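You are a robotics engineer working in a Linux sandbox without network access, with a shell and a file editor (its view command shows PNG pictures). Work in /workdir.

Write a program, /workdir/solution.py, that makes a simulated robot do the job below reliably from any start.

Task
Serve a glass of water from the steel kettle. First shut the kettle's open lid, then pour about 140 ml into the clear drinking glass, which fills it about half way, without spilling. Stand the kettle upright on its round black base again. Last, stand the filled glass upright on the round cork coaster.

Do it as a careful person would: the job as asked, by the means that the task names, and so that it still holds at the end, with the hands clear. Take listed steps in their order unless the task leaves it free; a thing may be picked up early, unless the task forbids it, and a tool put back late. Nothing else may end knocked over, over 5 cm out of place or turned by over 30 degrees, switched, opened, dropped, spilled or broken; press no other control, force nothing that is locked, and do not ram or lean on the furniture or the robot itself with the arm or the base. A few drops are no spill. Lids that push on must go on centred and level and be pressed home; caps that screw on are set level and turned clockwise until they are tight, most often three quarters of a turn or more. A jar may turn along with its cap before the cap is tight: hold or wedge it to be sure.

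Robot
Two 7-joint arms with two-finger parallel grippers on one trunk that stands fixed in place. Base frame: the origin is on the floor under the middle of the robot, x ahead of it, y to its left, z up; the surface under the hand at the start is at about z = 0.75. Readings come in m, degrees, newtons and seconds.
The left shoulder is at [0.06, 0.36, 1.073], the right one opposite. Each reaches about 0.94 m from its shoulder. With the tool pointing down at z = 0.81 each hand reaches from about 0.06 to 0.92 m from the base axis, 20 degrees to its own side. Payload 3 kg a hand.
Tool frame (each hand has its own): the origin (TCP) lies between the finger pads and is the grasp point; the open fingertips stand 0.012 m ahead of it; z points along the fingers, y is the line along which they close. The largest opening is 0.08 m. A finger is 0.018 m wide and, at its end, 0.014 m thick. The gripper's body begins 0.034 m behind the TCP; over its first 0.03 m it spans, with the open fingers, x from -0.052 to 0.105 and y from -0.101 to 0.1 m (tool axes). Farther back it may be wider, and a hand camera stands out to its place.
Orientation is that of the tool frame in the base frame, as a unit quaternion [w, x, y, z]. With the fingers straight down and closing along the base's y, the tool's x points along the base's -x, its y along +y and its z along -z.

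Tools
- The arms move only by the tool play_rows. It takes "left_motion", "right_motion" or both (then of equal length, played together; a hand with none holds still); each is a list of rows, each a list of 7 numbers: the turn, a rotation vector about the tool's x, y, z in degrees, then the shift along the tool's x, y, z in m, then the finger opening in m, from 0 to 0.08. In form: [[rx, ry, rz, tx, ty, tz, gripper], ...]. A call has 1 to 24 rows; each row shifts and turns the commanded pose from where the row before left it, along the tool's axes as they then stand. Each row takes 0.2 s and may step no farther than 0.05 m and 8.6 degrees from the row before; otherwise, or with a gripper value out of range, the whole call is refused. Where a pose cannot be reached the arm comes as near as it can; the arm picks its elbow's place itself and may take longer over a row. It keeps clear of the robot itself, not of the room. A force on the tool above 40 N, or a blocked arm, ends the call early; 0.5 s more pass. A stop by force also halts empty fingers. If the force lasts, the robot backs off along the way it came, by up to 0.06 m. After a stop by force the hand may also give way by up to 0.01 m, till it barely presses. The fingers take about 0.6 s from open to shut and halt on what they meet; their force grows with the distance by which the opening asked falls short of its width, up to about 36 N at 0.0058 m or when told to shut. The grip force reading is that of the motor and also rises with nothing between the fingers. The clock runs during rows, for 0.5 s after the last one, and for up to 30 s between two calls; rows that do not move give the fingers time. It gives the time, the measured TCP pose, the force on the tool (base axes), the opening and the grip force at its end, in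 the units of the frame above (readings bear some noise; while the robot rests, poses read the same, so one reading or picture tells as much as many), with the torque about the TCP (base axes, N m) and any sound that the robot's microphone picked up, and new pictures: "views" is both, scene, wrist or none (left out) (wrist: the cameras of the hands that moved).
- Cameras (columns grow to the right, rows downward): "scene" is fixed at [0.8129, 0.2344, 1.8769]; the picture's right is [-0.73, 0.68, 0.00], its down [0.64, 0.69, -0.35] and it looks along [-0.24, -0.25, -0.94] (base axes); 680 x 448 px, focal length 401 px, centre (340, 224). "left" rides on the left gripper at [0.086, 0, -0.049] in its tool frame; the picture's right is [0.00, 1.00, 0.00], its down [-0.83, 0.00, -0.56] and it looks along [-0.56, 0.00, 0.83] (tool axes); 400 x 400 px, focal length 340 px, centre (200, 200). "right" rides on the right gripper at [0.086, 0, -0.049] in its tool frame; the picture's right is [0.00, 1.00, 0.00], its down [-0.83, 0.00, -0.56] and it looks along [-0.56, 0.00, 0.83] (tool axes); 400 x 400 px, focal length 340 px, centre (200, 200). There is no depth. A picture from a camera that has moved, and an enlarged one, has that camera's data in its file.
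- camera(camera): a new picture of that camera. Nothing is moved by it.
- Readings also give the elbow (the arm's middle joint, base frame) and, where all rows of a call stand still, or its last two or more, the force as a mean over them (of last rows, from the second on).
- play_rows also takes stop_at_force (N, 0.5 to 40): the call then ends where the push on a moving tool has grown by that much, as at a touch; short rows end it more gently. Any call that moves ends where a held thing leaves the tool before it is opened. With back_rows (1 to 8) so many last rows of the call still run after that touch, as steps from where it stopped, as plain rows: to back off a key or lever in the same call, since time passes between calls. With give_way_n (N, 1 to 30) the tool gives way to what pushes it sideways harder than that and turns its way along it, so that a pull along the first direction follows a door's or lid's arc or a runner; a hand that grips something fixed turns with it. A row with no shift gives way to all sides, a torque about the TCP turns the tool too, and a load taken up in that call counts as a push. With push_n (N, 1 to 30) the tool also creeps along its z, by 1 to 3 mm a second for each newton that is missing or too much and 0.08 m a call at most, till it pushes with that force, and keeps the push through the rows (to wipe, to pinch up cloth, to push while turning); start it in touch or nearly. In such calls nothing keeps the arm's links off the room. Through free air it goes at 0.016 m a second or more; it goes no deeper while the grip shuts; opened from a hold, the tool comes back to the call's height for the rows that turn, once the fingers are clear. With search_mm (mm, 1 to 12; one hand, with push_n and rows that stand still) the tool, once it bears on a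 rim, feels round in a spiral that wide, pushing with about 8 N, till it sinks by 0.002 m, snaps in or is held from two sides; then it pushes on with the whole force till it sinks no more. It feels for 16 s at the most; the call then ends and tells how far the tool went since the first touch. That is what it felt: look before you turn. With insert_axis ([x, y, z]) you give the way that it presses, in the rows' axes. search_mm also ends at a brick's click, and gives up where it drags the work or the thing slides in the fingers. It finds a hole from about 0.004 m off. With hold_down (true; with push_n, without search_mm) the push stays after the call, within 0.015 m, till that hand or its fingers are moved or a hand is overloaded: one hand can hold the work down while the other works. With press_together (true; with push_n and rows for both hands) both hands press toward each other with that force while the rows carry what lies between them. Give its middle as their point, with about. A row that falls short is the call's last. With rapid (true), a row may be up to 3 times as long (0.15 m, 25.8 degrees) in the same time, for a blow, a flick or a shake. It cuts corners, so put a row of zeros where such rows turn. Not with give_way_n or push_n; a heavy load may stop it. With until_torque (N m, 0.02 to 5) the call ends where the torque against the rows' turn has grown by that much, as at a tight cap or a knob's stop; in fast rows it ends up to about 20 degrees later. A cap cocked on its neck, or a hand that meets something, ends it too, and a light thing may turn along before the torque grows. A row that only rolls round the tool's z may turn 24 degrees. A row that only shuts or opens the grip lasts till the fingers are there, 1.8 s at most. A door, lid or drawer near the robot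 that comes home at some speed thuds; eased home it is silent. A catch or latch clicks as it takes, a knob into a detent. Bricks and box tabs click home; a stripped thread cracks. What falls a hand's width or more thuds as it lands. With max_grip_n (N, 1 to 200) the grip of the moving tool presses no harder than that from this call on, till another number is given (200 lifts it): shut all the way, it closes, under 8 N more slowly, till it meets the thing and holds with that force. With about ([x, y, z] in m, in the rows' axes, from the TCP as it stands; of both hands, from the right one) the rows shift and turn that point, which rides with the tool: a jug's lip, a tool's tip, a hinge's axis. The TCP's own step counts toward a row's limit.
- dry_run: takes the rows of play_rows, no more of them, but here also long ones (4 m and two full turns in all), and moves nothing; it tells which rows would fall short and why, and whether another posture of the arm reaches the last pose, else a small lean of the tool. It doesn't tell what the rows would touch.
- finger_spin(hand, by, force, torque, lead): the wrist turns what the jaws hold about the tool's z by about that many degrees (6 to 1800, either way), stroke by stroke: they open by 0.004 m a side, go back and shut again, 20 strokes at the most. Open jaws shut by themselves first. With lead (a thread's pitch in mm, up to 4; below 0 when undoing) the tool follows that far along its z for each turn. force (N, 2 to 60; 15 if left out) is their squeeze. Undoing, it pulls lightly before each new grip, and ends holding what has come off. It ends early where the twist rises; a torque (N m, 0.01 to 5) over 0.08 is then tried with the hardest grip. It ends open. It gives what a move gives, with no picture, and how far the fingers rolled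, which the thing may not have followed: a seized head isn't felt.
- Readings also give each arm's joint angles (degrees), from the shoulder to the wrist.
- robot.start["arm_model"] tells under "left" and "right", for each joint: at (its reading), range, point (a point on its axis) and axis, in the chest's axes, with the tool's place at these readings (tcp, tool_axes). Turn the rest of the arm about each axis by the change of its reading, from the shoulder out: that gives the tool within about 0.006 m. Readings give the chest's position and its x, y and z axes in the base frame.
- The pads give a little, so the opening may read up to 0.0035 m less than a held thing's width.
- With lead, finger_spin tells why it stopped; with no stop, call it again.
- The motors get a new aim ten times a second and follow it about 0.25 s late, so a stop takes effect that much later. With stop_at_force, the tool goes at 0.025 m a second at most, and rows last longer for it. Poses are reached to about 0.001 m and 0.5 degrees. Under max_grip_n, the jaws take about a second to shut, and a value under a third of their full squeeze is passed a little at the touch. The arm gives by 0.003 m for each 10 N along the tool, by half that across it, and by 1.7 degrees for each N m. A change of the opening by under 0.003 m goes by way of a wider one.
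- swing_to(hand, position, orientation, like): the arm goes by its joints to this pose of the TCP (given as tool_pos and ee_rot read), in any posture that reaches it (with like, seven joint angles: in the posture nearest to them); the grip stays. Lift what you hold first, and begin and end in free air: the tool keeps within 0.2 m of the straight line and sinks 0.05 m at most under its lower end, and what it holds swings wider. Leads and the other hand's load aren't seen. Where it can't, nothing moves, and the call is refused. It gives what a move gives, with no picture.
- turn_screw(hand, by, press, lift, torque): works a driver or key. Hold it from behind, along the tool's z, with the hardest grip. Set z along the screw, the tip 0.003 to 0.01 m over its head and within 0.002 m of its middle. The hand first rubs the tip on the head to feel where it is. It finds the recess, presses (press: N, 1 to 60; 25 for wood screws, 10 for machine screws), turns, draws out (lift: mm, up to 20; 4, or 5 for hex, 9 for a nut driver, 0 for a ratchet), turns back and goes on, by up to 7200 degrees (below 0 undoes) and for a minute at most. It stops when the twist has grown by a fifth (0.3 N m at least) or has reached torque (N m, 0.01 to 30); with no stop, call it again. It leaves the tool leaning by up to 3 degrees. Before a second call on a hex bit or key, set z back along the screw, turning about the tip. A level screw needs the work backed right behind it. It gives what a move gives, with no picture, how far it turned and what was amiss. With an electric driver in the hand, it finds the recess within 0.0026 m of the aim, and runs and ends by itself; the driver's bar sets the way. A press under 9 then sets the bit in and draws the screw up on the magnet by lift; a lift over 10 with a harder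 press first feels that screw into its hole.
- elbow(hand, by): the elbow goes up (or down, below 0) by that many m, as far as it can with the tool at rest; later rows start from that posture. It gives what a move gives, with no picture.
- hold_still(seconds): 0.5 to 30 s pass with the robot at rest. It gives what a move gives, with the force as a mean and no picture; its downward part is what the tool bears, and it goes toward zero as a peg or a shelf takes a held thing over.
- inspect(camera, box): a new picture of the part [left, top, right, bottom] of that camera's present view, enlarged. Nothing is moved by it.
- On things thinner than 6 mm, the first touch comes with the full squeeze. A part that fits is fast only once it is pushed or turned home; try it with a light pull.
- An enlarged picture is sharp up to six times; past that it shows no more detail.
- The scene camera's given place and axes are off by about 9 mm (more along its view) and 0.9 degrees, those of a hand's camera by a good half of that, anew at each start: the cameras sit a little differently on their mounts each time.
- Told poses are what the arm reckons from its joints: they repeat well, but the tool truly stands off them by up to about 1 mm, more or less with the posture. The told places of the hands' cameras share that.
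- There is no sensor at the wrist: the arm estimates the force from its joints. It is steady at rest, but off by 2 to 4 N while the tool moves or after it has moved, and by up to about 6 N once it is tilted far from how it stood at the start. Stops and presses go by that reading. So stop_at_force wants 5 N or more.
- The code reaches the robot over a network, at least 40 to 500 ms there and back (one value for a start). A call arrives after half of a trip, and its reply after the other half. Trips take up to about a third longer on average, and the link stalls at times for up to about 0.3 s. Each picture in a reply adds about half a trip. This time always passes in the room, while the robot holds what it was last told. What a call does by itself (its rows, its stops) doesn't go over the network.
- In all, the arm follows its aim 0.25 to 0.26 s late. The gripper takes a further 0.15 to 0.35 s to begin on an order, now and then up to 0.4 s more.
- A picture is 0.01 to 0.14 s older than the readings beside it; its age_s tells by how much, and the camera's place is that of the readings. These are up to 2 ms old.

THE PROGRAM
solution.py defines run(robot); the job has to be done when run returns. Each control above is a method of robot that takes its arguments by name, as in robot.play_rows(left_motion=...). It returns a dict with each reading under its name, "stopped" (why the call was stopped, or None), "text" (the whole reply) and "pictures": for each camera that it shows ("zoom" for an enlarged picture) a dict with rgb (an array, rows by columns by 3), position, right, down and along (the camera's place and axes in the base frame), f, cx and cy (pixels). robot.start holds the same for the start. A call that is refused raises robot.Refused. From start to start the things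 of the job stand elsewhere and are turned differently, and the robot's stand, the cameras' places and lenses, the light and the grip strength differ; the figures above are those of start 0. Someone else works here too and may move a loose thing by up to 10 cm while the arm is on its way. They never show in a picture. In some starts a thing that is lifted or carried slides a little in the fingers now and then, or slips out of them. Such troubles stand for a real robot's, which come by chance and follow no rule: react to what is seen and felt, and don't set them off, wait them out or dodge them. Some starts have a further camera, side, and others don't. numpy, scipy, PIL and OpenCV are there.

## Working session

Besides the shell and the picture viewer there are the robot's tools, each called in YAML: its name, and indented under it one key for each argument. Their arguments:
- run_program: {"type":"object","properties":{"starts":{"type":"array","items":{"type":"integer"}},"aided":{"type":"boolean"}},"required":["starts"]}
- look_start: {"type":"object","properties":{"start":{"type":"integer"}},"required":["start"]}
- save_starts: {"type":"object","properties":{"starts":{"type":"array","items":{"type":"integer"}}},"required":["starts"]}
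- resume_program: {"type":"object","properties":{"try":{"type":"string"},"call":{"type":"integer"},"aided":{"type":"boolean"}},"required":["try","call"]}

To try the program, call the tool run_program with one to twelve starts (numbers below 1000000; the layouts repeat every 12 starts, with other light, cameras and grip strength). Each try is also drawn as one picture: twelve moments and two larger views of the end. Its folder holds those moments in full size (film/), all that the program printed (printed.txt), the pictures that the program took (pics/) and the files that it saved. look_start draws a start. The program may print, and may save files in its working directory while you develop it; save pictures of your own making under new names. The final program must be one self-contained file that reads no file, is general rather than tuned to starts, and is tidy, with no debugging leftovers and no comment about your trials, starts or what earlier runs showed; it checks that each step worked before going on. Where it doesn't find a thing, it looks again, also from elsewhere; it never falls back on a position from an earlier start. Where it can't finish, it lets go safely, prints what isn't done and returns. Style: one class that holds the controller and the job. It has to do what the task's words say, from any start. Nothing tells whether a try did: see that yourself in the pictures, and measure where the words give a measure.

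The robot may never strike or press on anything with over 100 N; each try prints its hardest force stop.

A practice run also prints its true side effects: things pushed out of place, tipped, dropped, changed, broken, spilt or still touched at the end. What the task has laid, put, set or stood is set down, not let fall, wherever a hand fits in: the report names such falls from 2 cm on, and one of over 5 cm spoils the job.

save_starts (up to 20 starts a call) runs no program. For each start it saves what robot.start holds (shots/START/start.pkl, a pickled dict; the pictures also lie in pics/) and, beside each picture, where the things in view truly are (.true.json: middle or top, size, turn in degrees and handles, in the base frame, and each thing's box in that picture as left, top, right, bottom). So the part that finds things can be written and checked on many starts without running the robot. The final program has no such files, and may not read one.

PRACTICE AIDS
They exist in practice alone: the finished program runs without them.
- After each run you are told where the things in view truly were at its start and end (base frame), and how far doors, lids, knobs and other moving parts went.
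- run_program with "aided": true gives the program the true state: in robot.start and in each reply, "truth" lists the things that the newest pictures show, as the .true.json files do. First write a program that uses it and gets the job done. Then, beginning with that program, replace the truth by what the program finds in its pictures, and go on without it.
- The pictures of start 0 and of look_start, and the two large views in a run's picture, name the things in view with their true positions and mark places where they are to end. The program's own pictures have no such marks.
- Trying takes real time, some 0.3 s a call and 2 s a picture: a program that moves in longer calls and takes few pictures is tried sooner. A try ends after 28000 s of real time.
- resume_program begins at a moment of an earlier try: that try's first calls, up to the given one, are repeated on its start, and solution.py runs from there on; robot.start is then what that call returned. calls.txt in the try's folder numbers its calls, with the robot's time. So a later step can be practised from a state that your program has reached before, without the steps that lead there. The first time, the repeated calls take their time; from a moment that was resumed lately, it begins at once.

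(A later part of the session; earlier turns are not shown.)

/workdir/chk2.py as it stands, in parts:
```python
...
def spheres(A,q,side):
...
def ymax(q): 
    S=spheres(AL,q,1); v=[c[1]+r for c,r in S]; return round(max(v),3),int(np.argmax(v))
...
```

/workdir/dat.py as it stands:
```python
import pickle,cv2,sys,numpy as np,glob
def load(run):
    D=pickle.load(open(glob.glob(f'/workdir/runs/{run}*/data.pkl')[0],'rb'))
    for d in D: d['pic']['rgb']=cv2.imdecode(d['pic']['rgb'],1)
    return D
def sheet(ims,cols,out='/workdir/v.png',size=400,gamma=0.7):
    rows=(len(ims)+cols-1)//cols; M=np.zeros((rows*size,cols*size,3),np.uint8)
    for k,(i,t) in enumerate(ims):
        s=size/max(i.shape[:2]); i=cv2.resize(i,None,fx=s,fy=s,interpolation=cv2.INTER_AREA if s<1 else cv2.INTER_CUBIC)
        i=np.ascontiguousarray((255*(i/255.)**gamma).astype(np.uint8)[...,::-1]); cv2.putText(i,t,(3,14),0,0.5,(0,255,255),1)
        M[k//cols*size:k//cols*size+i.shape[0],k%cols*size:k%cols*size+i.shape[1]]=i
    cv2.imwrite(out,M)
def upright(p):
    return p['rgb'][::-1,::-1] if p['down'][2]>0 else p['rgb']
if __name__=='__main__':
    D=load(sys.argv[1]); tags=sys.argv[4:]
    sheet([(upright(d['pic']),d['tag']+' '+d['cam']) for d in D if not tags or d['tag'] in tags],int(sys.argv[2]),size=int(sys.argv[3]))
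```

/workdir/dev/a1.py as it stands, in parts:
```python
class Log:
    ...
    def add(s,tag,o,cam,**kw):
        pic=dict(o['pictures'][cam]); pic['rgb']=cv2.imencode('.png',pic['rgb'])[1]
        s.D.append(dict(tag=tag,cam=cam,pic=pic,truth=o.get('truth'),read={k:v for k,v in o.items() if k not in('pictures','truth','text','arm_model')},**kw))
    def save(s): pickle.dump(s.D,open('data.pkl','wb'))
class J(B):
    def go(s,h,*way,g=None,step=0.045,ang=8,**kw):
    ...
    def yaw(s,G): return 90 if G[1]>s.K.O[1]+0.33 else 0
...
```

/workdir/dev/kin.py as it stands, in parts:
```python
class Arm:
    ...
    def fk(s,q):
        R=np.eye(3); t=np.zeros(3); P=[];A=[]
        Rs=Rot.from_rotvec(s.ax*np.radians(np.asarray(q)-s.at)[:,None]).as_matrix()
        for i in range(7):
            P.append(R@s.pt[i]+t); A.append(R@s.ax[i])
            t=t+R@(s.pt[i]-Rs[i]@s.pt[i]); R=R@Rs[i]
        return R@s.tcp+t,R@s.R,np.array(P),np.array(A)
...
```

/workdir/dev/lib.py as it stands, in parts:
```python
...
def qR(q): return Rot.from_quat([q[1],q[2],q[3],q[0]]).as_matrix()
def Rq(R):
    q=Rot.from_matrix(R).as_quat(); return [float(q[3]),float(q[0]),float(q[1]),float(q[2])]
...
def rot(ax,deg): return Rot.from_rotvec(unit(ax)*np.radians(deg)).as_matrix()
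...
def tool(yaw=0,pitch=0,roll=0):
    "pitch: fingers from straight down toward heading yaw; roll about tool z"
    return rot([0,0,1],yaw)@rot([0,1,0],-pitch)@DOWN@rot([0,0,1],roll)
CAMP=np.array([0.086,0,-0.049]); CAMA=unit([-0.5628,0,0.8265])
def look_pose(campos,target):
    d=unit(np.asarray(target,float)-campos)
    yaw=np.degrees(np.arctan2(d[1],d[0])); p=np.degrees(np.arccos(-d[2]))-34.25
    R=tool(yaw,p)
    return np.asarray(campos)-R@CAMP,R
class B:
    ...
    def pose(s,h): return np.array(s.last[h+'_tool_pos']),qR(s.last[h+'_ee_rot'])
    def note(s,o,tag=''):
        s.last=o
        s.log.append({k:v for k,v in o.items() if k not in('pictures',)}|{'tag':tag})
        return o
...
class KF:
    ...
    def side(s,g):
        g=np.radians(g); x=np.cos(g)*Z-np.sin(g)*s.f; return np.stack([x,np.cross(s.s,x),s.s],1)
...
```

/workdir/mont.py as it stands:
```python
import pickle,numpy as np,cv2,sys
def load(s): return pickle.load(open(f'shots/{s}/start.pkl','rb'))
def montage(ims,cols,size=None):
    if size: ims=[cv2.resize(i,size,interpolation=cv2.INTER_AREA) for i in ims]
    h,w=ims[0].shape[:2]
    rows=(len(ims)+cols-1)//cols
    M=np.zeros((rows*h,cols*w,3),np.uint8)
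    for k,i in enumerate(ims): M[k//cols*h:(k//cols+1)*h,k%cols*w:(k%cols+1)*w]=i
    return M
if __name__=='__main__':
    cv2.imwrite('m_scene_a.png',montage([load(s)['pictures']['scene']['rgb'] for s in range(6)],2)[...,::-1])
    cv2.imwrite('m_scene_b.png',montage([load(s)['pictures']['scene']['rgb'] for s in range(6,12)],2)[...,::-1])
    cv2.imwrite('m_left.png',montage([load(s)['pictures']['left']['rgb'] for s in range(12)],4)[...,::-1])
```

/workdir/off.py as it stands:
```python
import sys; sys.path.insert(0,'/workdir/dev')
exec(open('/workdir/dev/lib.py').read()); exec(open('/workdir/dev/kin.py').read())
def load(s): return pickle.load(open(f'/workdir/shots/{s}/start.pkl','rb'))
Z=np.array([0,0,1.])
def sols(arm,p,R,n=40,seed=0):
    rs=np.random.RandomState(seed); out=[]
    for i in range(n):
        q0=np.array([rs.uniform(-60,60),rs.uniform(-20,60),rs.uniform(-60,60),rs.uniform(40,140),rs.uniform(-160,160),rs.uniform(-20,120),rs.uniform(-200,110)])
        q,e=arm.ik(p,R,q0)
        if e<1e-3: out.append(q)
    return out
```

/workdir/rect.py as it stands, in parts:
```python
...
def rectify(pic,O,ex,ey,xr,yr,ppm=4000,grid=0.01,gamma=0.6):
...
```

```bash
cd /workdir
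cat > dev/plan.py <<'E'
def solve(A,p,R,q0,free,n=60):
    q=np.array(q0,float); lo,hi=A.lim[:,0]+3,A.lim[:,1]-3
    for it in range(n):
        p1,R1,P,X=A.fk(q)
        e=np.r_[p-p1,0.3*Rot.from_matrix(R@R1.T).as_rotvec()]
        if np.linalg.norm(e)<5e-4: return q
        J=np.r_[np.cross(X,p1-P).T,0.3*X.T]*free
        dq=np.degrees(J.T@np.linalg.solve(J@J.T+4e-4*np.eye(6),e))
        q=np.clip(q+dq*min(1,20/max(1e-9,np.abs(dq).max())),lo,hi)
def extent(A,q):
    p,R,P,X=A.fk(q)
    return max(P[3][1]+0.07+0.065*abs(X[3][1]),P[4][1]+0.07,(p-0.2*R[:,2])[1]+0.06,p[1]-0.06*R[1,2]+0.075*abs(R[1,1])+0.03,p[1]+0.086*R[1,0]-0.05*R[1,2]+0.025)
def posture(A,h,p,R,seed):
    p=np.asarray(p,float); q0=solve(A,p,R,seed,np.ones(7))
    if q0 is None: return None,1e9
    out=[q0]
    for sg in(-1,1):
        q=q0
        for k in range(6):
            q=q+sg*8*np.array([1,0,-1,0,0,0,0]); q=solve(A,p,R,q,np.r_[0,np.ones(6)],25)
            if q is None: break
            out.append(q)
    def cost(q):
        m=np.minimum(q-A.lim[:,0],A.lim[:,1]-q)
        return ((q[2]-seed[2])/40)**2+(np.maximum(0,15-m)**2).sum()/100+(max(0,extent(A,q)-0.48)/0.02)**2
    q=min(out,key=cost); return q,cost(q)
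E
cat > chk3.py <<'E'
from off import *
exec(open('dev/plan.py').read())
from chk2 import spheres,ymax
st=load(0); AL=Arm(st,'left'); AR=Arm(st,'right')
def t(p,R,y=0):
    t0=time.time(); q,c=posture(AL,'left',p,R,[0,20,0,120,0,60,y]); print(np.round(p,2),None if q is None else (q.round(),round(c,2),round(extent(AL,q),3),ymax(q)[0]),'%.2fs'%(time.time()-t0))
t([0.37,0.30,1.25],tool(0,-10)); t([0.4,0.30,1.25],tool(0,-10));t([0.5,0.25,1.25],tool(-20,5)); t([0.32,0.16,0.93],tool(0)); t([0.367,0.16,0.82],tool(0)); t([0.387,0.28,0.93],tool(0)); t([0.43,0.24,0.93],tool(90),90)
for Bx,By in[(0.784,0.035),(0.884,0.085)]:
    K=KF(Bx,By); G=np.array([np.clip(Bx-0.2,0.61,0.66),By+0.16,0.75]); a=np.radians(-45); cam=G+[-0.28*np.cos(a),-0.28*np.sin(a),0.15]; RW=tool(-45,35); W=cam-RW@CAMP
    q,c=posture(AL,'left',W,RW,[0,0,0,150,85,20,-120]); print('watch',q.round(),c,extent(AL,q),ymax(q))
for Bx,By in[(0.784,0.035),(0.834,0.085),(0.884,0.035),(0.884,0.085)]:
    K=KF(Bx,By); bot=np.array([Bx-0.169,By-0.271,0.92])
    for q3 in(-10,13,35,55):
        r=[]
        for back in(0,0.08,0.16):
            q,c=posture(AR,'right',K.P(-0.093,0.13,-0.01-back),K.side(90),[15,47,q3,100,-150,65,60])
            S=spheres(AR,q,1); r.append(round(min(np.linalg.norm((c_-bot)*[1,1,c_[2]>0.92])-r_-0.04 for c_,r_ in S),3))
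            if back==0: qq=q; low=min(c_[2]-r_ for c_,r_ in S); w=AR.fk(q)[2][4]
        print(Bx,By,qq.round(),'bottle',r,'low %.3f'%low,w-bot)
E
python chk3.py
```

```text
[0.37 0.3  1.25] (array([ -4., -36.,   9., 124.,   6., 102.,   4.]), np.float64(0.06), np.float64(0.472), np.float64(0.452)) 0.01s
[0.4  0.3  1.25] (array([ -4., -31.,  10., 121.,   6., 100.,   4.]), np.float64(0.06), np.float64(0.474), np.float64(0.454)) 0.01s
[0.5  0.25 1.25] (array([ -2., -23.,  12., 116.,   6.,  81., -11.]), np.float64(0.09), np.float64(0.475), np.float64(0.455)) 0.01s
[0.32 0.16 0.93] (array([ 21., -26.,  20., 167.,  14.,  38.,  28.]), np.float64(0.95), np.float64(0.478), np.float64(0.469)) 0.01s
[0.37 0.16 0.82] (array([ 35.,   5.,  -2., 162.,   0.,  13.,  33.]), np.float64(0.08), np.float64(0.424), np.float64(0.42)) 0.01s
[0.39 0.28 0.93] (array([ -0., -23.,  16., 166.,  11.,  37.,   6.]), np.float64(0.67), np.float64(0.469), np.float64(0.45)) 0.01s
[0.43 0.24 0.93] (array([ 10., -13.,   9., 157.,   3.,  36., 106.]), np.float64(0.07), np.float64(0.478), np.float64(0.459)) 0.01s
watch [  -5.   -6.   11.  156.   87.   22. -120.] 0.09849406969490705 0.48310933940445205 (np.float64(0.483), 11)
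watch [  -1.    1.   -1.  148.   77.   26. -118.] 2.9616633085497375 0.5144109817181941 (np.float64(0.533), 11)
0.784 0.035 [  42.   48.  -14.   97. -137.   56.   75.] bottle [np.float64(0.061), np.float64(0.031), np.float64(0.056)] low 0.777 [-0.0538  0.1666  0.045 ]
0.784 0.035 [  16.   48.   15.   99. -148.   66.   63.] bottle [np.float64(0.061), np.float64(0.031), np.float64(0.056)] low 0.777 [-0.0547  0.1495  0.0384]
0.784 0.035 [   7.   50.   25.  100. -153.   69.   58.] bottle [np.float64(0.058), np.float64(0.031), np.float64(0.056)] low 0.777 [-0.055   0.1435  0.035 ]
0.784 0.035 [   8.   50.   25.  100. -152.   69.   59.] bottle [np.float64(0.058), np.float64(0.031), np.float64(0.056)] low 0.777 [-0.055   0.1437  0.0351]
0.834 0.085 [  34.   57.   -5.   78. -135.   53.   64.] bottle [np.float64(0.061), np.float64(0.031), np.float64(0.056)] low 0.777 [-0.0547  0.1503  0.0388]
0.834 0.085 [  18.   58.   16.   80. -146.   60.   55.] bottle [np.float64(0.053), np.float64(0.031), np.float64(0.056)] low 0.777 [-0.0556  0.1392  0.0324]
0.834 0.085 [  12.   60.   25.   80. -151.   63.   51.] bottle [np.float64(0.048), np.float64(0.031), np.float64(0.056)] low 0.777 [-0.0555  0.1346  0.0288]
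0.834 0.085 [  13.   60.   23.   80. -150.   62.   52.] bottle [np.float64(0.05), np.float64(0.031), np.float64(0.056)] low 0.777 [-0.0554  0.1358  0.0297]
0.884 0.035 [  29.   62.   -7.   69. -138.   46.   65.] bottle [np.float64(0.061), np.float64(0.031), np.float64(0.056)] low 0.777 [-0.0546  0.1528  0.04  ]
0.884 0.035 [  15.   62.   15.   71. -150.   53.   56.] bottle [np.float64(0.055), np.float64(0.031), np.float64(0.056)] low 0.777 [-0.0552  0.1407  0.0333]
0.884 0.035 [  17.   62.   11.   71. -148.   52.   58.] bottle [np.float64(0.057), np.float64(0.031), np.float64(0.056)] low 0.777 [-0.0551  0.1425  0.0344]
0.884 0.035 [  11.   63.   20.   72. -153.   54.   54.] bottle [np.float64(0.051), np.float64(0.031), np.float64(0.056)] low 0.777 [-0.0554  0.1375  0.031 ]
0.884 0.085 [  32.   67.   -7.   60. -132.   45.   59.] bottle [np.float64(0.058), np.float64(0.031), np.float64(0.056)] low 0.777 [-0.0551  0.1437  0.0352]
0.884 0.085 [  18.   68.   16.   63. -146.   52.   51.] bottle [np.float64(0.047), np.float64(0.03), np.float64(0.056)] low 0.777 [-0.0559  0.1333  0.028 ]
0.884 0.085 [  13.   69.   25.   63. -151.   54.   47.] bottle [np.float64(0.043), np.float64(0.031), np.float64(0.056)] low 0.777 [-0.0561  0.1294  0.0246]
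0.884 0.085 [  16.   68.   20.   63. -148.   53.   49.] bottle [np.float64(0.046), np.float64(0.031), np.float64(0.056)] low 0.777 [-0.0557  0.132   0.0266]
```

```bash
cd /workdir; cat > dev/d1.py <<'E'
def run(robot):
    b=J(robot); b.L=Log(); b.T={t['name']:t for t in robot.start['truth']}; b.stage='x'
    try: job(b,robot)
    finally: b.L.save(); pickle.dump(b.log,open('log.pkl','wb'))
def job(b,robot):
    A={h:Arm(robot.start,h) for h in('left','right')}
    def swing(h,pose,seed=None):
        seed=seed or [0,20,0,120,0,60,np.degrees(np.arctan2(-pose[1][1,0],-pose[1][0,0]))]
        q,c=posture(A[h],h,pose[0],pose[1],seed)
        if q is None: print('no posture',h,pose[0]); return
        o=b.note(robot.swing_to(hand=h,position=[float(v) for v in pose[0]],orientation=Rq(pose[1]),like=[float(v) for v in q]))
        d=np.abs(q-o[h+'_joint angles']).max()
        if d>5 or o['stopped']: print('swing',h,q.round(),o[h+'_joint angles'],o['stopped'])
    def see(c,tag,*a):
        o=b.see(c,tag,*a); b.L.D[-1]['read']={k:v for k,v in b.last.items() if k not in('pictures','truth','text','arm_model')}
    def both(w): b.note(robot.play_rows(left_motion=[[0,0,0,0,0,0,w]],right_motion=[[0,0,0,0,0,0,w]])); b.grip={'left':w,'right':w}
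    for c in robot.start['pictures']: b.L.add('start',robot.start,c)
    swing('right',([0.38,-0.15,1.25],tool(0,-10))); swing('left',([0.38,0.30,1.25],tool(0,-10)))
    for w in [0.0,0.04,0.08]:
        both(w)
        for c in('left','right'): see(c,'fing%g'%w)
    swing('right',([0.40,-0.50,1.2],tool(-30)))
    swing('left',([0.52,0.25,1.25],tool(-20,5))); see('left','far')
    k=b.T['kettle']; K=b.K=KF(k['centre'][0]+0.0015,k['centre'][1]+0.0272); P=K.P
    v=look_pose(P(0.0,0.40,-0.26),P(-0.02,0.14))
    swing('left',v); see('left','k2')
    R=tool(-15,45)
    b.go('left',(P(-0.085,0.35),R),(P(-0.075,0.28),R),g=0)
    way=[(P(-0.049+0.083*np.cos(a),0.199+0.083*np.sin(a)),R) for a in np.radians([90,75,60,45,35,25])]
    b.go('left',*way,step=0.012); b.go('left',(P(0,0.31,-0.03),R),v,g=0.08); see('left','k4')
    G=b.G(); y=b.yaw(G); R=tool(y); h=-R[:,0]
    swing('left',(G-0.045*h+0.3*Z,R)); see('left','g1_high'); G=b.G()
    b.go('left',(G-0.045*h+0.18*Z,R)); see('left','g1_hover')
    b.go('left',(G-0.045*h+0.3*Z,R))
    C=b.C(); swing('left',([max(C[0]-0.03,0.38),C[1],1.08],tool(0,-10))); see('left','co1')
    swing('left',([0.45,0.35,1.15],tool(0)))
    R=K.side(90); T=P(-0.093,0.13,-0.01); Rh=rot(K.f,35)@R
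    if Rh[2,2]>0: Rh=rot(K.f,-35)@R
    swing('right',(T-0.15*K.s+0.2*Z+0.03*K.f,Rh),[15,30,0,110,-140,65,60]); see('right','r1')
    b.go('right',(T-0.16*K.s+0.03*K.f+0.02*Z,R)); see('right','r2'); print(b.last['right_joint angles'],b.last['t'])
E
(cat dev/lib.py dev/kin.py dev/plan.py; sed '/^def run(robot)/,$d' dev/a1.py; cat dev/d1.py) > solution.py; python -c "import solution"
```

```text
(no output)
```

run_program:
  starts: [12,13,16,17,18,19,20,22]
  aided: true

```text
start 12: the program ran to its end; ended at 37 s after 32 calls; force stops 0; side effects: none; picture: runs/015_start12/film.png
truly, at the start (base frame, m): kettle lid middle [0.832, 0.051, 0.996], turned to 79.9 degrees (shut 0.0, open 80.0); kettle middle [0.832, 0.058, 0.858], turned -93.0 degrees; glass middle [0.755, 0.38, 0.8], turned 98.0 degrees; coaster top [0.35, -0.117, 0.756], turned 128.0 degrees; kettle switch middle [0.828, -0.016, 0.947], turned to 0.0 degrees (shut 0.0, open 14.0); spray bottle middle [0.665, -0.186, 0.853], turned -165.0 degrees; coiled cord middle [0.773, 0.541, 1.014]; red cloth middle [0.682, -0.081, 0.761], its own corners [[0.625, -0.136, 0.756], [0.609, -0.124, 0.757], [0.744, -0.121, 0.759], [0.758, -0.114, 0.756]], 43% lying open; tray middle [0.71, -0.117, 0.759], turned -93.0 degrees
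truly, at the end (base frame, m): kettle lid middle [0.834, 0.085, 0.942], turned to -0.0 degrees (shut 0.0, open 80.0); kettle middle [0.832, 0.058, 0.858], turned -93.0 degrees; glass middle [0.755, 0.38, 0.8], turned 98.0 degrees; coaster top [0.35, -0.117, 0.756], turned 128.0 degrees; kettle switch middle [0.828, -0.016, 0.947], turned to 0.0 degrees (shut 0.0, open 14.0); red cloth middle [0.682, -0.081, 0.761], its own corners [[0.625, -0.136, 0.756], [0.609, -0.124, 0.757], [0.744, -0.121, 0.759], [0.758, -0.114, 0.756]], 43% lying open; tray middle [0.71, -0.117, 0.759], turned -93.0 degrees; kettle base middle [0.834, 0.085, 0.762], turned -93.0 degrees; spray bottle middle [0.665, -0.186, 0.853], turned -165.0 degrees; kettle cord middle [0.942, -0.044, 0.754]; coaster middle [0.35, -0.117, 0.753], turned 128.0 degrees; kettle plug middle [1.029, 0.209, 0.82], turned -90.0 degrees; kettle socket switch middle [1.041, 0.248, 0.824], turned to 14.0 degrees (shut 0.0, open 14.0)
truly, parts that move: kettle lid turns from 0 (shut) to 80 (open) degrees: 79.9 at the start, -0 to 79.9 on the way, -0 at the end; kettle switch turns from 0 (shut) to 14 (open) degrees: 0 at the start, 0 to 0 on the way, 0 at the end; spray trigger turns from 0 (shut) to 20 (open) degrees: -0 at the start, -0 to -0 on the way, -0 at the end; kettle socket switch turns from 0 (shut) to 14 (open) degrees: 14 at the start, 14 to 14 on the way, 14 at the end; left desk drawer slides from 0 (shut) to 350 (open) mm: 0 at the start, 0 to 0 on the way, 0 at the end
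   x heard: click
[51.0, 39.9, -8.9, 108.5, -126.8, 65.2, 69.1] 37.2

start 13: the program ran to its end; ended at 41 s after 32 calls; force stops 1, the hardest at 40 N; side effects: glass is still touched; picture: runs/015_start13/film.png
truly, at the start (base frame, m): kettle lid middle [0.882, 0.001, 0.996], turned to 79.9 degrees (shut 0.0, open 80.0); kettle middle [0.882, 0.008, 0.858], turned -93.0 degrees; glass middle [0.576, -0.026, 0.8], turned 12.0 degrees; coaster top [0.399, 0.196, 0.756], turned -74.0 degrees; wall socket switch middle [0.469, 0.541, 1.076], turned to 0.0 degrees (shut 0.0, open 14.0); spray trigger middle [0.736, -0.23, 0.917], turned to -0.0 degrees (shut 0.0, open 20.0); spray bottle middle [0.715, -0.236, 0.853], turned -165.0 degrees; coaster middle [0.399, 0.196, 0.753], turned -74.0 degrees; coiled cord middle [0.823, 0.491, 1.014]; kettle switch middle [0.878, -0.066, 0.947], turned to 0.0 degrees (shut 0.0, open 14.0); hair dryer middle [0.86, 0.474, 1.168], turned -89.0 degrees
truly, at the end (base frame, m): kettle lid middle [0.884, 0.035, 0.942], turned to -0.0 degrees (shut 0.0, open 80.0); kettle middle [0.882, 0.008, 0.858], turned -93.0 degrees; glass middle [0.576, -0.026, 0.8], turned 12.0 degrees; coaster top [0.399, 0.196, 0.756], turned -74.0 degrees; kettle switch middle [0.878, -0.066, 0.947], turned to 0.0 degrees (shut 0.0, open 14.0); wall socket switch middle [0.469, 0.541, 1.076], turned to 0.0 degrees (shut 0.0, open 14.0); red cloth middle [0.732, -0.131, 0.761], its own corners [[0.675, -0.186, 0.756], [0.659, -0.175, 0.757], [0.794, -0.171, 0.759], [0.808, -0.164, 0.756]], 43% lying open; tray middle [0.76, -0.167, 0.759], turned -93.0 degrees; kettle base middle [0.884, 0.035, 0.762], turned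 -93.0 degrees; spray bottle middle [0.715, -0.236, 0.853], turned -165.0 degrees; kettle cord middle [0.992, -0.094, 0.754]; coiled cord middle [0.823, 0.491, 1.014]; kettle plug middle [1.079, 0.159, 0.82], turned -90.0 degrees; hair dryer lead middle [0.823, 0.542, 1.217]; coaster middle [0.399, 0.196, 0.753], turned -74.0 degrees; hair dryer middle [0.86, 0.474, 1.168], turned -89.0 degrees
truly, parts that move: kettle lid turns from 0 (shut) to 80 (open) degrees: 79.9 at the start, -0 to 79.9 on the way, -0 at the end; wall socket switch turns from 0 (shut) to 14 (open) degrees: 0 at the start, 0 to 0 on the way, 0 at the end; spray trigger turns from 0 (shut) to 20 (open) degrees: -0 at the start, -0 to -0 on the way, -0 at the end; kettle switch turns from 0 (shut) to 14 (open) degrees: 0 at the start, 0 to 0 on the way, 0 at the end; kettle socket switch turns from 0 (shut) to 14 (open) degrees: 14 at the start, 14 to 14 on the way, 14 at the end; left desk drawer slides from 0 (shut) to 350 (open) mm: 0 at the start, 0 to 0 on the way, 0 at the end
   x heard: click
STOPPED x stopped in row 5 (right hand): the force on the tool passed its limit at 40 N (the readings are from after the stop); the commanded pose is now the measured one
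  SHORT x right [ 0.7104 -0.0188  0.9   ] [ 5. -1. 41.] 7.1 [36.5, 34.1, -2.8, 106.5, -131.5, 52.3, 62.9]
[36.5, 34.1, -2.8, 106.5, -131.5, 52.3, 62.9] 40.2

start 16: the program ran to its end; ended at 48 s after 32 calls; force stops 0; side effects: none; picture: runs/015_start16/film.png
truly, at the start (base frame, m): kettle lid middle [0.832, 0.001, 0.996], turned to 79.9 degrees (shut 0.0, open 80.0); kettle middle [0.832, 0.008, 0.858], turned -93.0 degrees; glass middle [0.46, 0.268, 0.8], turned 42.0 degrees; coaster top [0.362, 0.011, 0.756], turned -163.0 degrees; spray trigger middle [0.686, -0.23, 0.917], turned to -0.0 degrees (shut 0.0, open 20.0); coiled cord middle [0.773, 0.491, 1.014]; kettle switch middle [0.828, -0.066, 0.947], turned to 0.0 degrees (shut 0.0, open 14.0); spray bottle middle [0.665, -0.236, 0.853], turned -165.0 degrees; red cloth middle [0.682, -0.131, 0.761], its own corners [[0.625, -0.186, 0.756], [0.609, -0.174, 0.757], [0.744, -0.171, 0.759], [0.758, -0.164, 0.756]], 43% lying open; tray middle [0.71, -0.167, 0.759], turned -93.0 degrees
truly, at the end (base frame, m): kettle lid middle [0.834, 0.036, 0.942], turned to -0.0 degrees (shut 0.0, open 80.0); kettle middle [0.832, 0.008, 0.858], turned -93.0 degrees; glass middle [0.46, 0.268, 0.8], turned 42.0 degrees; coaster top [0.362, 0.011, 0.756], turned -163.0 degrees; red cloth middle [0.682, -0.131, 0.761], its own corners [[0.625, -0.186, 0.756], [0.609, -0.174, 0.757], [0.744, -0.171, 0.759], [0.758, -0.164, 0.756]], 43% lying open; kettle switch middle [0.828, -0.066, 0.947], turned to 0.0 degrees (shut 0.0, open 14.0); spray trigger middle [0.686, -0.23, 0.917], turned to -0.0 degrees (shut 0.0, open 20.0); tray middle [0.71, -0.167, 0.759], turned -93.0 degrees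; kettle base middle [0.834, 0.036, 0.762], turned -93.0 degrees; spray bottle middle [0.665, -0.236, 0.853], turned -165.0 degrees; kettle cord middle [0.942, -0.094, 0.754]; coaster middle [0.362, 0.011, 0.753], turned -163.0 degrees; coiled cord middle [0.773, 0.491, 1.014]; left desk drawer middle [0.47, 0.228, 0.628], slid to 0.0 (shut 0.0, open 0.35); kettle plug middle [1.029, 0.16, 0.82], turned -90.0 degrees; kettle socket switch middle [1.041, 0.199, 0.824], turned to 14.0 degrees (shut 0.0, open 14.0)
truly, parts that move: kettle lid turns from 0 (shut) to 80 (open) degrees: 79.9 at the start, -0 to 79.9 on the way, -0 at the end; spray trigger turns from 0 (shut) to 20 (open) degrees: -0 at the start, -0 to -0 on the way, -0 at the end; kettle switch turns from 0 (shut) to 14 (open) degrees: 0 at the start, 0 to 0 on the way, 0 at the end; kettle socket switch turns from 0 (shut) to 14 (open) degrees: 14 at the start, 14 to 14 on the way, 14 at the end; left desk drawer slides from 0 (shut) to 350 (open) mm: 0 at the start, 0 to 0 on the way, 0 at the end
   x heard: click
[39.4, 35.7, -0.1, 115.9, -134.5, 69.3, 70.5] 47.7

start 17: the program ran to its end; ended at 44 s after 32 calls; force stops 0; side effects: none; picture: runs/015_start17/film.png
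truly, at the start (base frame, m): kettle lid middle [0.882, 0.001, 0.996], turned to 79.9 degrees (shut 0.0, open 80.0); kettle middle [0.882, 0.008, 0.858], turned -93.0 degrees; glass middle [0.496, 0.009, 0.8], turned 168.0 degrees; coaster top [0.462, -0.205, 0.756], turned 145.0 degrees; spray trigger middle [0.736, -0.23, 0.917], turned to -0.0 degrees (shut 0.0, open 20.0); spray bottle middle [0.715, -0.236, 0.853], turned -165.0 degrees
truly, at the end (base frame, m): kettle lid middle [0.884, 0.035, 0.942], turned to -0.0 degrees (shut 0.0, open 80.0); kettle middle [0.882, 0.008, 0.858], turned -93.0 degrees; glass middle [0.496, 0.009, 0.8], turned 168.0 degrees; coaster top [0.462, -0.205, 0.756], turned 145.0 degrees; red cloth middle [0.732, -0.131, 0.761], its own corners [[0.675, -0.186, 0.756], [0.659, -0.175, 0.757], [0.794, -0.171, 0.759], [0.808, -0.164, 0.756]], 43% lying open; kettle switch middle [0.878, -0.066, 0.947], turned to 0.0 degrees (shut 0.0, open 14.0); spray trigger middle [0.736, -0.23, 0.917], turned to -0.0 degrees (shut 0.0, open 20.0); tray middle [0.76, -0.167, 0.759], turned -93.0 degrees; kettle base middle [0.884, 0.035, 0.762], turned -93.0 degrees; spray bottle middle [0.715, -0.236, 0.853], turned -165.0 degrees; kettle cord middle [0.992, -0.094, 0.754]; coaster middle [0.462, -0.205, 0.753], turned 145.0 degrees; kettle plug middle [1.079, 0.159, 0.82], turned -90.0 degrees
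truly, parts that move: kettle lid turns from 0 (shut) to 80 (open) degrees: 79.9 at the start, -0 to 79.9 on the way, -0 at the end; spray trigger turns from 0 (shut) to 20 (open) degrees: -0 at the start, -0 to -0 on the way, -0 at the end; kettle switch turns from 0 (shut) to 14 (open) degrees: 0 at the start, 0 to 0 on the way, 0 at the end; kettle socket switch turns from 0 (shut) to 14 (open) degrees: 14 at the start, 14 to 14 on the way, 14 at the end; left desk drawer slides from 0 (shut) to 350 (open) mm: 0 at the start, 0 to 0 on the way, 0 at the end
   x heard: click
swing left [ 44.  -3.  -3. 125.  -0.  58.  42.] [34.0, -2.6, 7.8, 124.8, 0.3, 57.7, 41.7] None
[39.0, 40.5, -3.6, 106.6, -135.1, 63.6, 69.1] 43.2

start 18: the program ran to its end; ended at 36 s after 32 calls; force stops 0; side effects: none; picture: runs/015_start18/film.png
truly, at the start (base frame, m): kettle lid middle [0.882, 0.001, 0.996], turned to 79.9 degrees (shut 0.0, open 80.0); kettle middle [0.882, 0.008, 0.858], turned -93.0 degrees; glass middle [0.432, 0.281, 0.8], turned -147.0 degrees; coaster top [0.39, -0.136, 0.756], turned -9.0 degrees; spray trigger middle [0.736, -0.23, 0.917], turned to -0.0 degrees (shut 0.0, open 20.0); kettle switch middle [0.878, -0.066, 0.947], turned to 0.0 degrees (shut 0.0, open 14.0); spray bottle middle [0.715, -0.236, 0.853], turned -165.0 degrees; red cloth middle [0.732, -0.131, 0.761], its own corners [[0.675, -0.186, 0.756], [0.659, -0.175, 0.757], [0.794, -0.171, 0.759], [0.808, -0.164, 0.756]], 43% lying open; coaster middle [0.39, -0.136, 0.753], turned -9.0 degrees
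truly, at the end (base frame, m): kettle lid middle [0.884, 0.035, 0.942], turned to -0.0 degrees (shut 0.0, open 80.0); kettle middle [0.882, 0.008, 0.858], turned -93.0 degrees; glass middle [0.432, 0.281, 0.8], turned -147.0 degrees; coaster top [0.39, -0.136, 0.756], turned -9.0 degrees; red cloth middle [0.732, -0.131, 0.761], its own corners [[0.675, -0.186, 0.756], [0.659, -0.175, 0.757], [0.794, -0.171, 0.759], [0.808, -0.164, 0.756]], 43% lying open; kettle switch middle [0.878, -0.066, 0.947], turned to 0.0 degrees (shut 0.0, open 14.0); tray middle [0.76, -0.167, 0.759], turned -93.0 degrees; kettle base middle [0.884, 0.035, 0.762], turned -93.0 degrees; spray bottle middle [0.715, -0.236, 0.853], turned -165.0 degrees; kettle cord middle [0.992, -0.094, 0.754]; coaster middle [0.39, -0.136, 0.753], turned -9.0 degrees; kettle plug middle [1.079, 0.159, 0.82], turned -90.0 degrees; kettle socket switch middle [1.091, 0.198, 0.824], turned to 14.0 degrees (shut 0.0, open 14.0)
truly, parts that move: kettle lid turns from 0 (shut) to 80 (open) degrees: 79.9 at the start, -0 to 79.9 on the way, -0 at the end; spray trigger turns from 0 (shut) to 20 (open) degrees: -0 at the start, -0 to -0 on the way, -0 at the end; kettle switch turns from 0 (shut) to 14 (open) degrees: 0 at the start, 0 to 0 on the way, 0 at the end; kettle socket switch turns from 0 (shut) to 14 (open) degrees: 14 at the start, 14 to 14 on the way, 14 at the end; left desk drawer slides from 0 (shut) to 350 (open) mm: 0 at the start, 0 to 0 on the way, 0 at the end
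   x heard: click
[39.7, 40.7, -4.3, 106.6, -135.1, 63.7, 69.6] 36.2

start 19: the program ran to its end; ended at 43 s after 32 calls; force stops 0; side effects: none; picture: runs/015_start19/film.png
truly, at the start (base frame, m): kettle lid middle [0.832, 0.001, 0.996], turned to 79.9 degrees (shut 0.0, open 80.0); kettle middle [0.832, 0.008, 0.858], turned -93.0 degrees; glass middle [0.464, 0.186, 0.8], turned 104.0 degrees; coaster top [0.432, -0.272, 0.756], turned -36.0 degrees; spray trigger middle [0.686, -0.23, 0.917], turned to -0.0 degrees (shut 0.0, open 20.0); kettle switch middle [0.828, -0.066, 0.947], turned to 0.0 degrees (shut 0.0, open 14.0); spray bottle middle [0.665, -0.236, 0.853], turned -165.0 degrees
truly, at the end (base frame, m): kettle lid middle [0.834, 0.035, 0.942], turned to -0.0 degrees (shut 0.0, open 80.0); kettle middle [0.832, 0.008, 0.858], turned -93.0 degrees; glass middle [0.464, 0.186, 0.8], turned 104.0 degrees; coaster top [0.432, -0.272, 0.756], turned -36.0 degrees; red cloth middle [0.682, -0.131, 0.761], its own corners [[0.625, -0.186, 0.756], [0.609, -0.174, 0.757], [0.744, -0.171, 0.759], [0.758, -0.164, 0.756]], 43% lying open; kettle switch middle [0.828, -0.066, 0.947], turned to 0.0 degrees (shut 0.0, open 14.0); tray middle [0.71, -0.167, 0.759], turned -93.0 degrees; spray trigger middle [0.686, -0.23, 0.917], turned to -0.0 degrees (shut 0.0, open 20.0); kettle base middle [0.834, 0.035, 0.762], turned -93.0 degrees; spray bottle middle [0.665, -0.236, 0.853], turned -165.0 degrees; kettle cord middle [0.942, -0.094, 0.754]; coaster middle [0.432, -0.272, 0.753], turned -36.0 degrees; left desk drawer middle [0.47, 0.228, 0.628], slid to 0.0 (shut 0.0, open 0.35); kettle plug middle [1.029, 0.159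, 0.82], turned -90.0 degrees; kettle socket switch middle [1.041, 0.198, 0.824], turned to 14.0 degrees (shut 0.0, open 14.0)
truly, parts that move: kettle lid turns from 0 (shut) to 80 (open) degrees: 79.9 at the start, -0 to 79.9 on the way, -0 at the end; spray trigger turns from 0 (shut) to 20 (open) degrees: -0 at the start, -0 to -0 on the way, -0 at the end; kettle switch turns from 0 (shut) to 14 (open) degrees: 0 at the start, 0 to 0 on the way, 0 at the end; kettle socket switch turns from 0 (shut) to 14 (open) degrees: 14 at the start, 14 to 14 on the way, 14 at the end; left desk drawer slides from 0 (shut) to 350 (open) mm: 0 at the start, 0 to 0 on the way, 0 at the end
   x heard: click
[39.4, 35.7, 0.0, 115.9, -134.5, 69.3, 70.8] 42.9

start 20: the program ran to its end; ended at 51 s after 32 calls; force stops 0; side effects: none; picture: runs/015_start20/film.png
truly, at the start (base frame, m): kettle lid middle [0.832, 0.001, 0.996], turned to 79.9 degrees (shut 0.0, open 80.0); kettle middle [0.832, 0.008, 0.858], turned -93.0 degrees; glass middle [0.755, 0.3, 0.8], turned 35.0 degrees; coaster top [0.464, -0.107, 0.756], turned 115.0 degrees; wall socket switch middle [0.419, 0.541, 1.076], turned to 0.0 degrees (shut 0.0, open 14.0); spray trigger middle [0.686, -0.23, 0.917], turned to -0.0 degrees (shut 0.0, open 20.0); hair dryer middle [0.81, 0.474, 1.168], turned -89.0 degrees; coiled cord middle [0.773, 0.491, 1.014]; kettle switch middle [0.828, -0.066, 0.947], turned to 0.0 degrees (shut 0.0, open 14.0); spray bottle middle [0.665, -0.236, 0.853], turned -165.0 degrees; red cloth middle [0.682, -0.131, 0.761], its own corners [[0.625, -0.186, 0.756], [0.609, -0.174, 0.757], [0.744, -0.171, 0.759], [0.758, -0.164, 0.756]], 43% lying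 open; coaster middle [0.464, -0.107, 0.753], turned 115.0 degrees; tray middle [0.71, -0.167, 0.759], turned -93.0 degrees
truly, at the end (base frame, m): kettle lid middle [0.834, 0.035, 0.942], turned to -0.0 degrees (shut 0.0, open 80.0); kettle middle [0.832, 0.008, 0.858], turned -93.0 degrees; glass middle [0.755, 0.3, 0.8], turned 35.0 degrees; coaster top [0.464, -0.107, 0.756], turned 115.0 degrees; red cloth middle [0.682, -0.131, 0.761], its own corners [[0.625, -0.186, 0.756], [0.609, -0.174, 0.757], [0.744, -0.171, 0.759], [0.758, -0.164, 0.756]], 43% lying open; kettle switch middle [0.828, -0.066, 0.947], turned to 0.0 degrees (shut 0.0, open 14.0); wall socket switch middle [0.419, 0.541, 1.076], turned to 0.0 degrees (shut 0.0, open 14.0); spray trigger middle [0.686, -0.23, 0.917], turned to -0.0 degrees (shut 0.0, open 20.0); tray middle [0.71, -0.167, 0.759], turned -93.0 degrees; kettle base middle [0.834, 0.035, 0.762], turned -93.0 degrees; spray bottle middle [0.665, -0.236, 0.853], turned -165.0 degrees; coaster middle [0.464, -0.107, 0.753], turned 115.0 degrees; kettle cord middle [0.942, -0.094, 0.754]; coiled cord middle [0.773, 0.491, 1.014]; hair dryer middle [0.81, 0.474, 1.168], turned -89.0 degrees; left desk drawer middle [0.47, 0.228, 0.628], slid to 0.0 (shut 0.0, open 0.35)
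truly, parts that move: kettle lid turns from 0 (shut) to 80 (open) degrees: 79.9 at the start, -0 to 79.9 on the way, -0 at the end; wall socket switch turns from 0 (shut) to 14 (open) degrees: 0 at the start, 0 to 0 on the way, 0 at the end; spray trigger turns from 0 (shut) to 20 (open) degrees: -0 at the start, -0 to -0 on the way, -0 at the end; kettle switch turns from 0 (shut) to 14 (open) degrees: 0 at the start, 0 to 0 on the way, 0 at the end; kettle socket switch turns from 0 (shut) to 14 (open) degrees: 14 at the start, 14 to 14 on the way, 14 at the end; left desk drawer slides from 0 (shut) to 350 (open) mm: 0 at the start, 0 to 0 on the way, 0 at the end
   x heard: click
[38.0, 35.6, 1.5, 115.9, -134.2, 69.7, 69.6] 49.8

start 22: the program ran to its end; ended at 38 s after 32 calls; force stops 0; side effects: none; picture: runs/015_start22/film.png
truly, at the start (base frame, m): kettle lid middle [0.832, 0.001, 0.996], turned to 79.9 degrees (shut 0.0, open 80.0); kettle middle [0.832, 0.008, 0.858], turned -93.0 degrees; glass middle [0.499, 0.256, 0.8], turned -149.0 degrees; coaster top [0.515, 0.104, 0.756], turned -66.0 degrees; spray trigger middle [0.686, -0.23, 0.917], turned to -0.0 degrees (shut 0.0, open 20.0); kettle switch middle [0.828, -0.066, 0.947], turned to 0.0 degrees (shut 0.0, open 14.0); spray bottle middle [0.665, -0.236, 0.853], turned -165.0 degrees; red cloth middle [0.682, -0.131, 0.761], its own corners [[0.625, -0.186, 0.756], [0.609, -0.174, 0.757], [0.744, -0.171, 0.759], [0.758, -0.164, 0.756]], 43% lying open; hair dryer switch middle [0.801, 0.464, 1.128], slid to -0.0 (shut 0.0, open 0.012); tray middle [0.71, -0.167, 0.759], turned -93.0 degrees; hair dryer middle [0.81, 0.474, 1.168], turned -89.0 degrees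; coiled cord middle [0.773, 0.491, 1.014]
truly, at the end (base frame, m): kettle lid middle [0.834, 0.036, 0.942], turned to -0.0 degrees (shut 0.0, open 80.0); kettle middle [0.832, 0.008, 0.858], turned -93.0 degrees; glass middle [0.499, 0.256, 0.8], turned -149.0 degrees; coaster top [0.515, 0.104, 0.756], turned -66.0 degrees; red cloth middle [0.682, -0.131, 0.761], its own corners [[0.625, -0.186, 0.756], [0.609, -0.174, 0.757], [0.744, -0.171, 0.759], [0.758, -0.164, 0.756]], 43% lying open; kettle switch middle [0.828, -0.066, 0.947], turned to 0.0 degrees (shut 0.0, open 14.0); tray middle [0.71, -0.167, 0.759], turned -93.0 degrees; spray trigger middle [0.686, -0.23, 0.917], turned to -0.0 degrees (shut 0.0, open 20.0); kettle base middle [0.834, 0.036, 0.762], turned -93.0 degrees; coaster middle [0.515, 0.104, 0.753], turned -66.0 degrees; spray bottle middle [0.665, -0.236, 0.853], turned -165.0 degrees; kettle cord middle [0.942, -0.094, 0.754]; hair dryer switch middle [0.801, 0.464, 1.128], slid to -0.0 (shut 0.0, open 0.012); coiled cord middle [0.773, 0.491, 1.014]; hair dryer middle [0.81, 0.474, 1.168], turned -89.0 degrees; kettle plug middle [1.029, 0.16, 0.82], turned -90.0 degrees
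truly, parts that move: kettle lid turns from 0 (shut) to 80 (open) degrees: 79.9 at the start, -0 to 79.9 on the way, -0 at the end; spray trigger turns from 0 (shut) to 20 (open) degrees: -0 at the start, -0 to -0 on the way, -0 at the end; kettle switch turns from 0 (shut) to 14 (open) degrees: 0 at the start, 0 to 0 on the way, 0 at the end; hair dryer switch slides from 0 (shut) to 12 (open) mm: -0 at the start, -0 to -0 on the way, -0 at the end; kettle socket switch turns from 0 (shut) to 14 (open) degrees: 14 at the start, 14 to 14 on the way, 14 at the end; left desk drawer slides from 0 (shut) to 350 (open) mm: 0 at the start, 0 to 0 on the way, 0 at the end
   x heard: click
[38.2, 35.7, 1.3, 116.0, -134.4, 69.8, 69.9] 37.3
```

```bash
cd /workdir
python - <<'E'
from dat import *
from rect import *
ims=[]
for f in sorted(glob.glob('runs/015_*')):
    D=load(f[5:])
    for d in D:
        if d['tag']=='fing0.04':
            h=d['cam']; r=d['read']; p=np.array(r[h+'_tool_pos']); R=qR(r[h+'_ee_rot'])
            ims.append(rectify(d['pic'],p+0.009*R[:,0],R[:,1],R[:,2],(-0.05,0.05),(-0.02,0.02),ppm=4000,gamma=0.7,grid=0))
from mont import montage
cv2.imwrite('v.png',montage(ims,4))
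E
```

```text
(no output)
```

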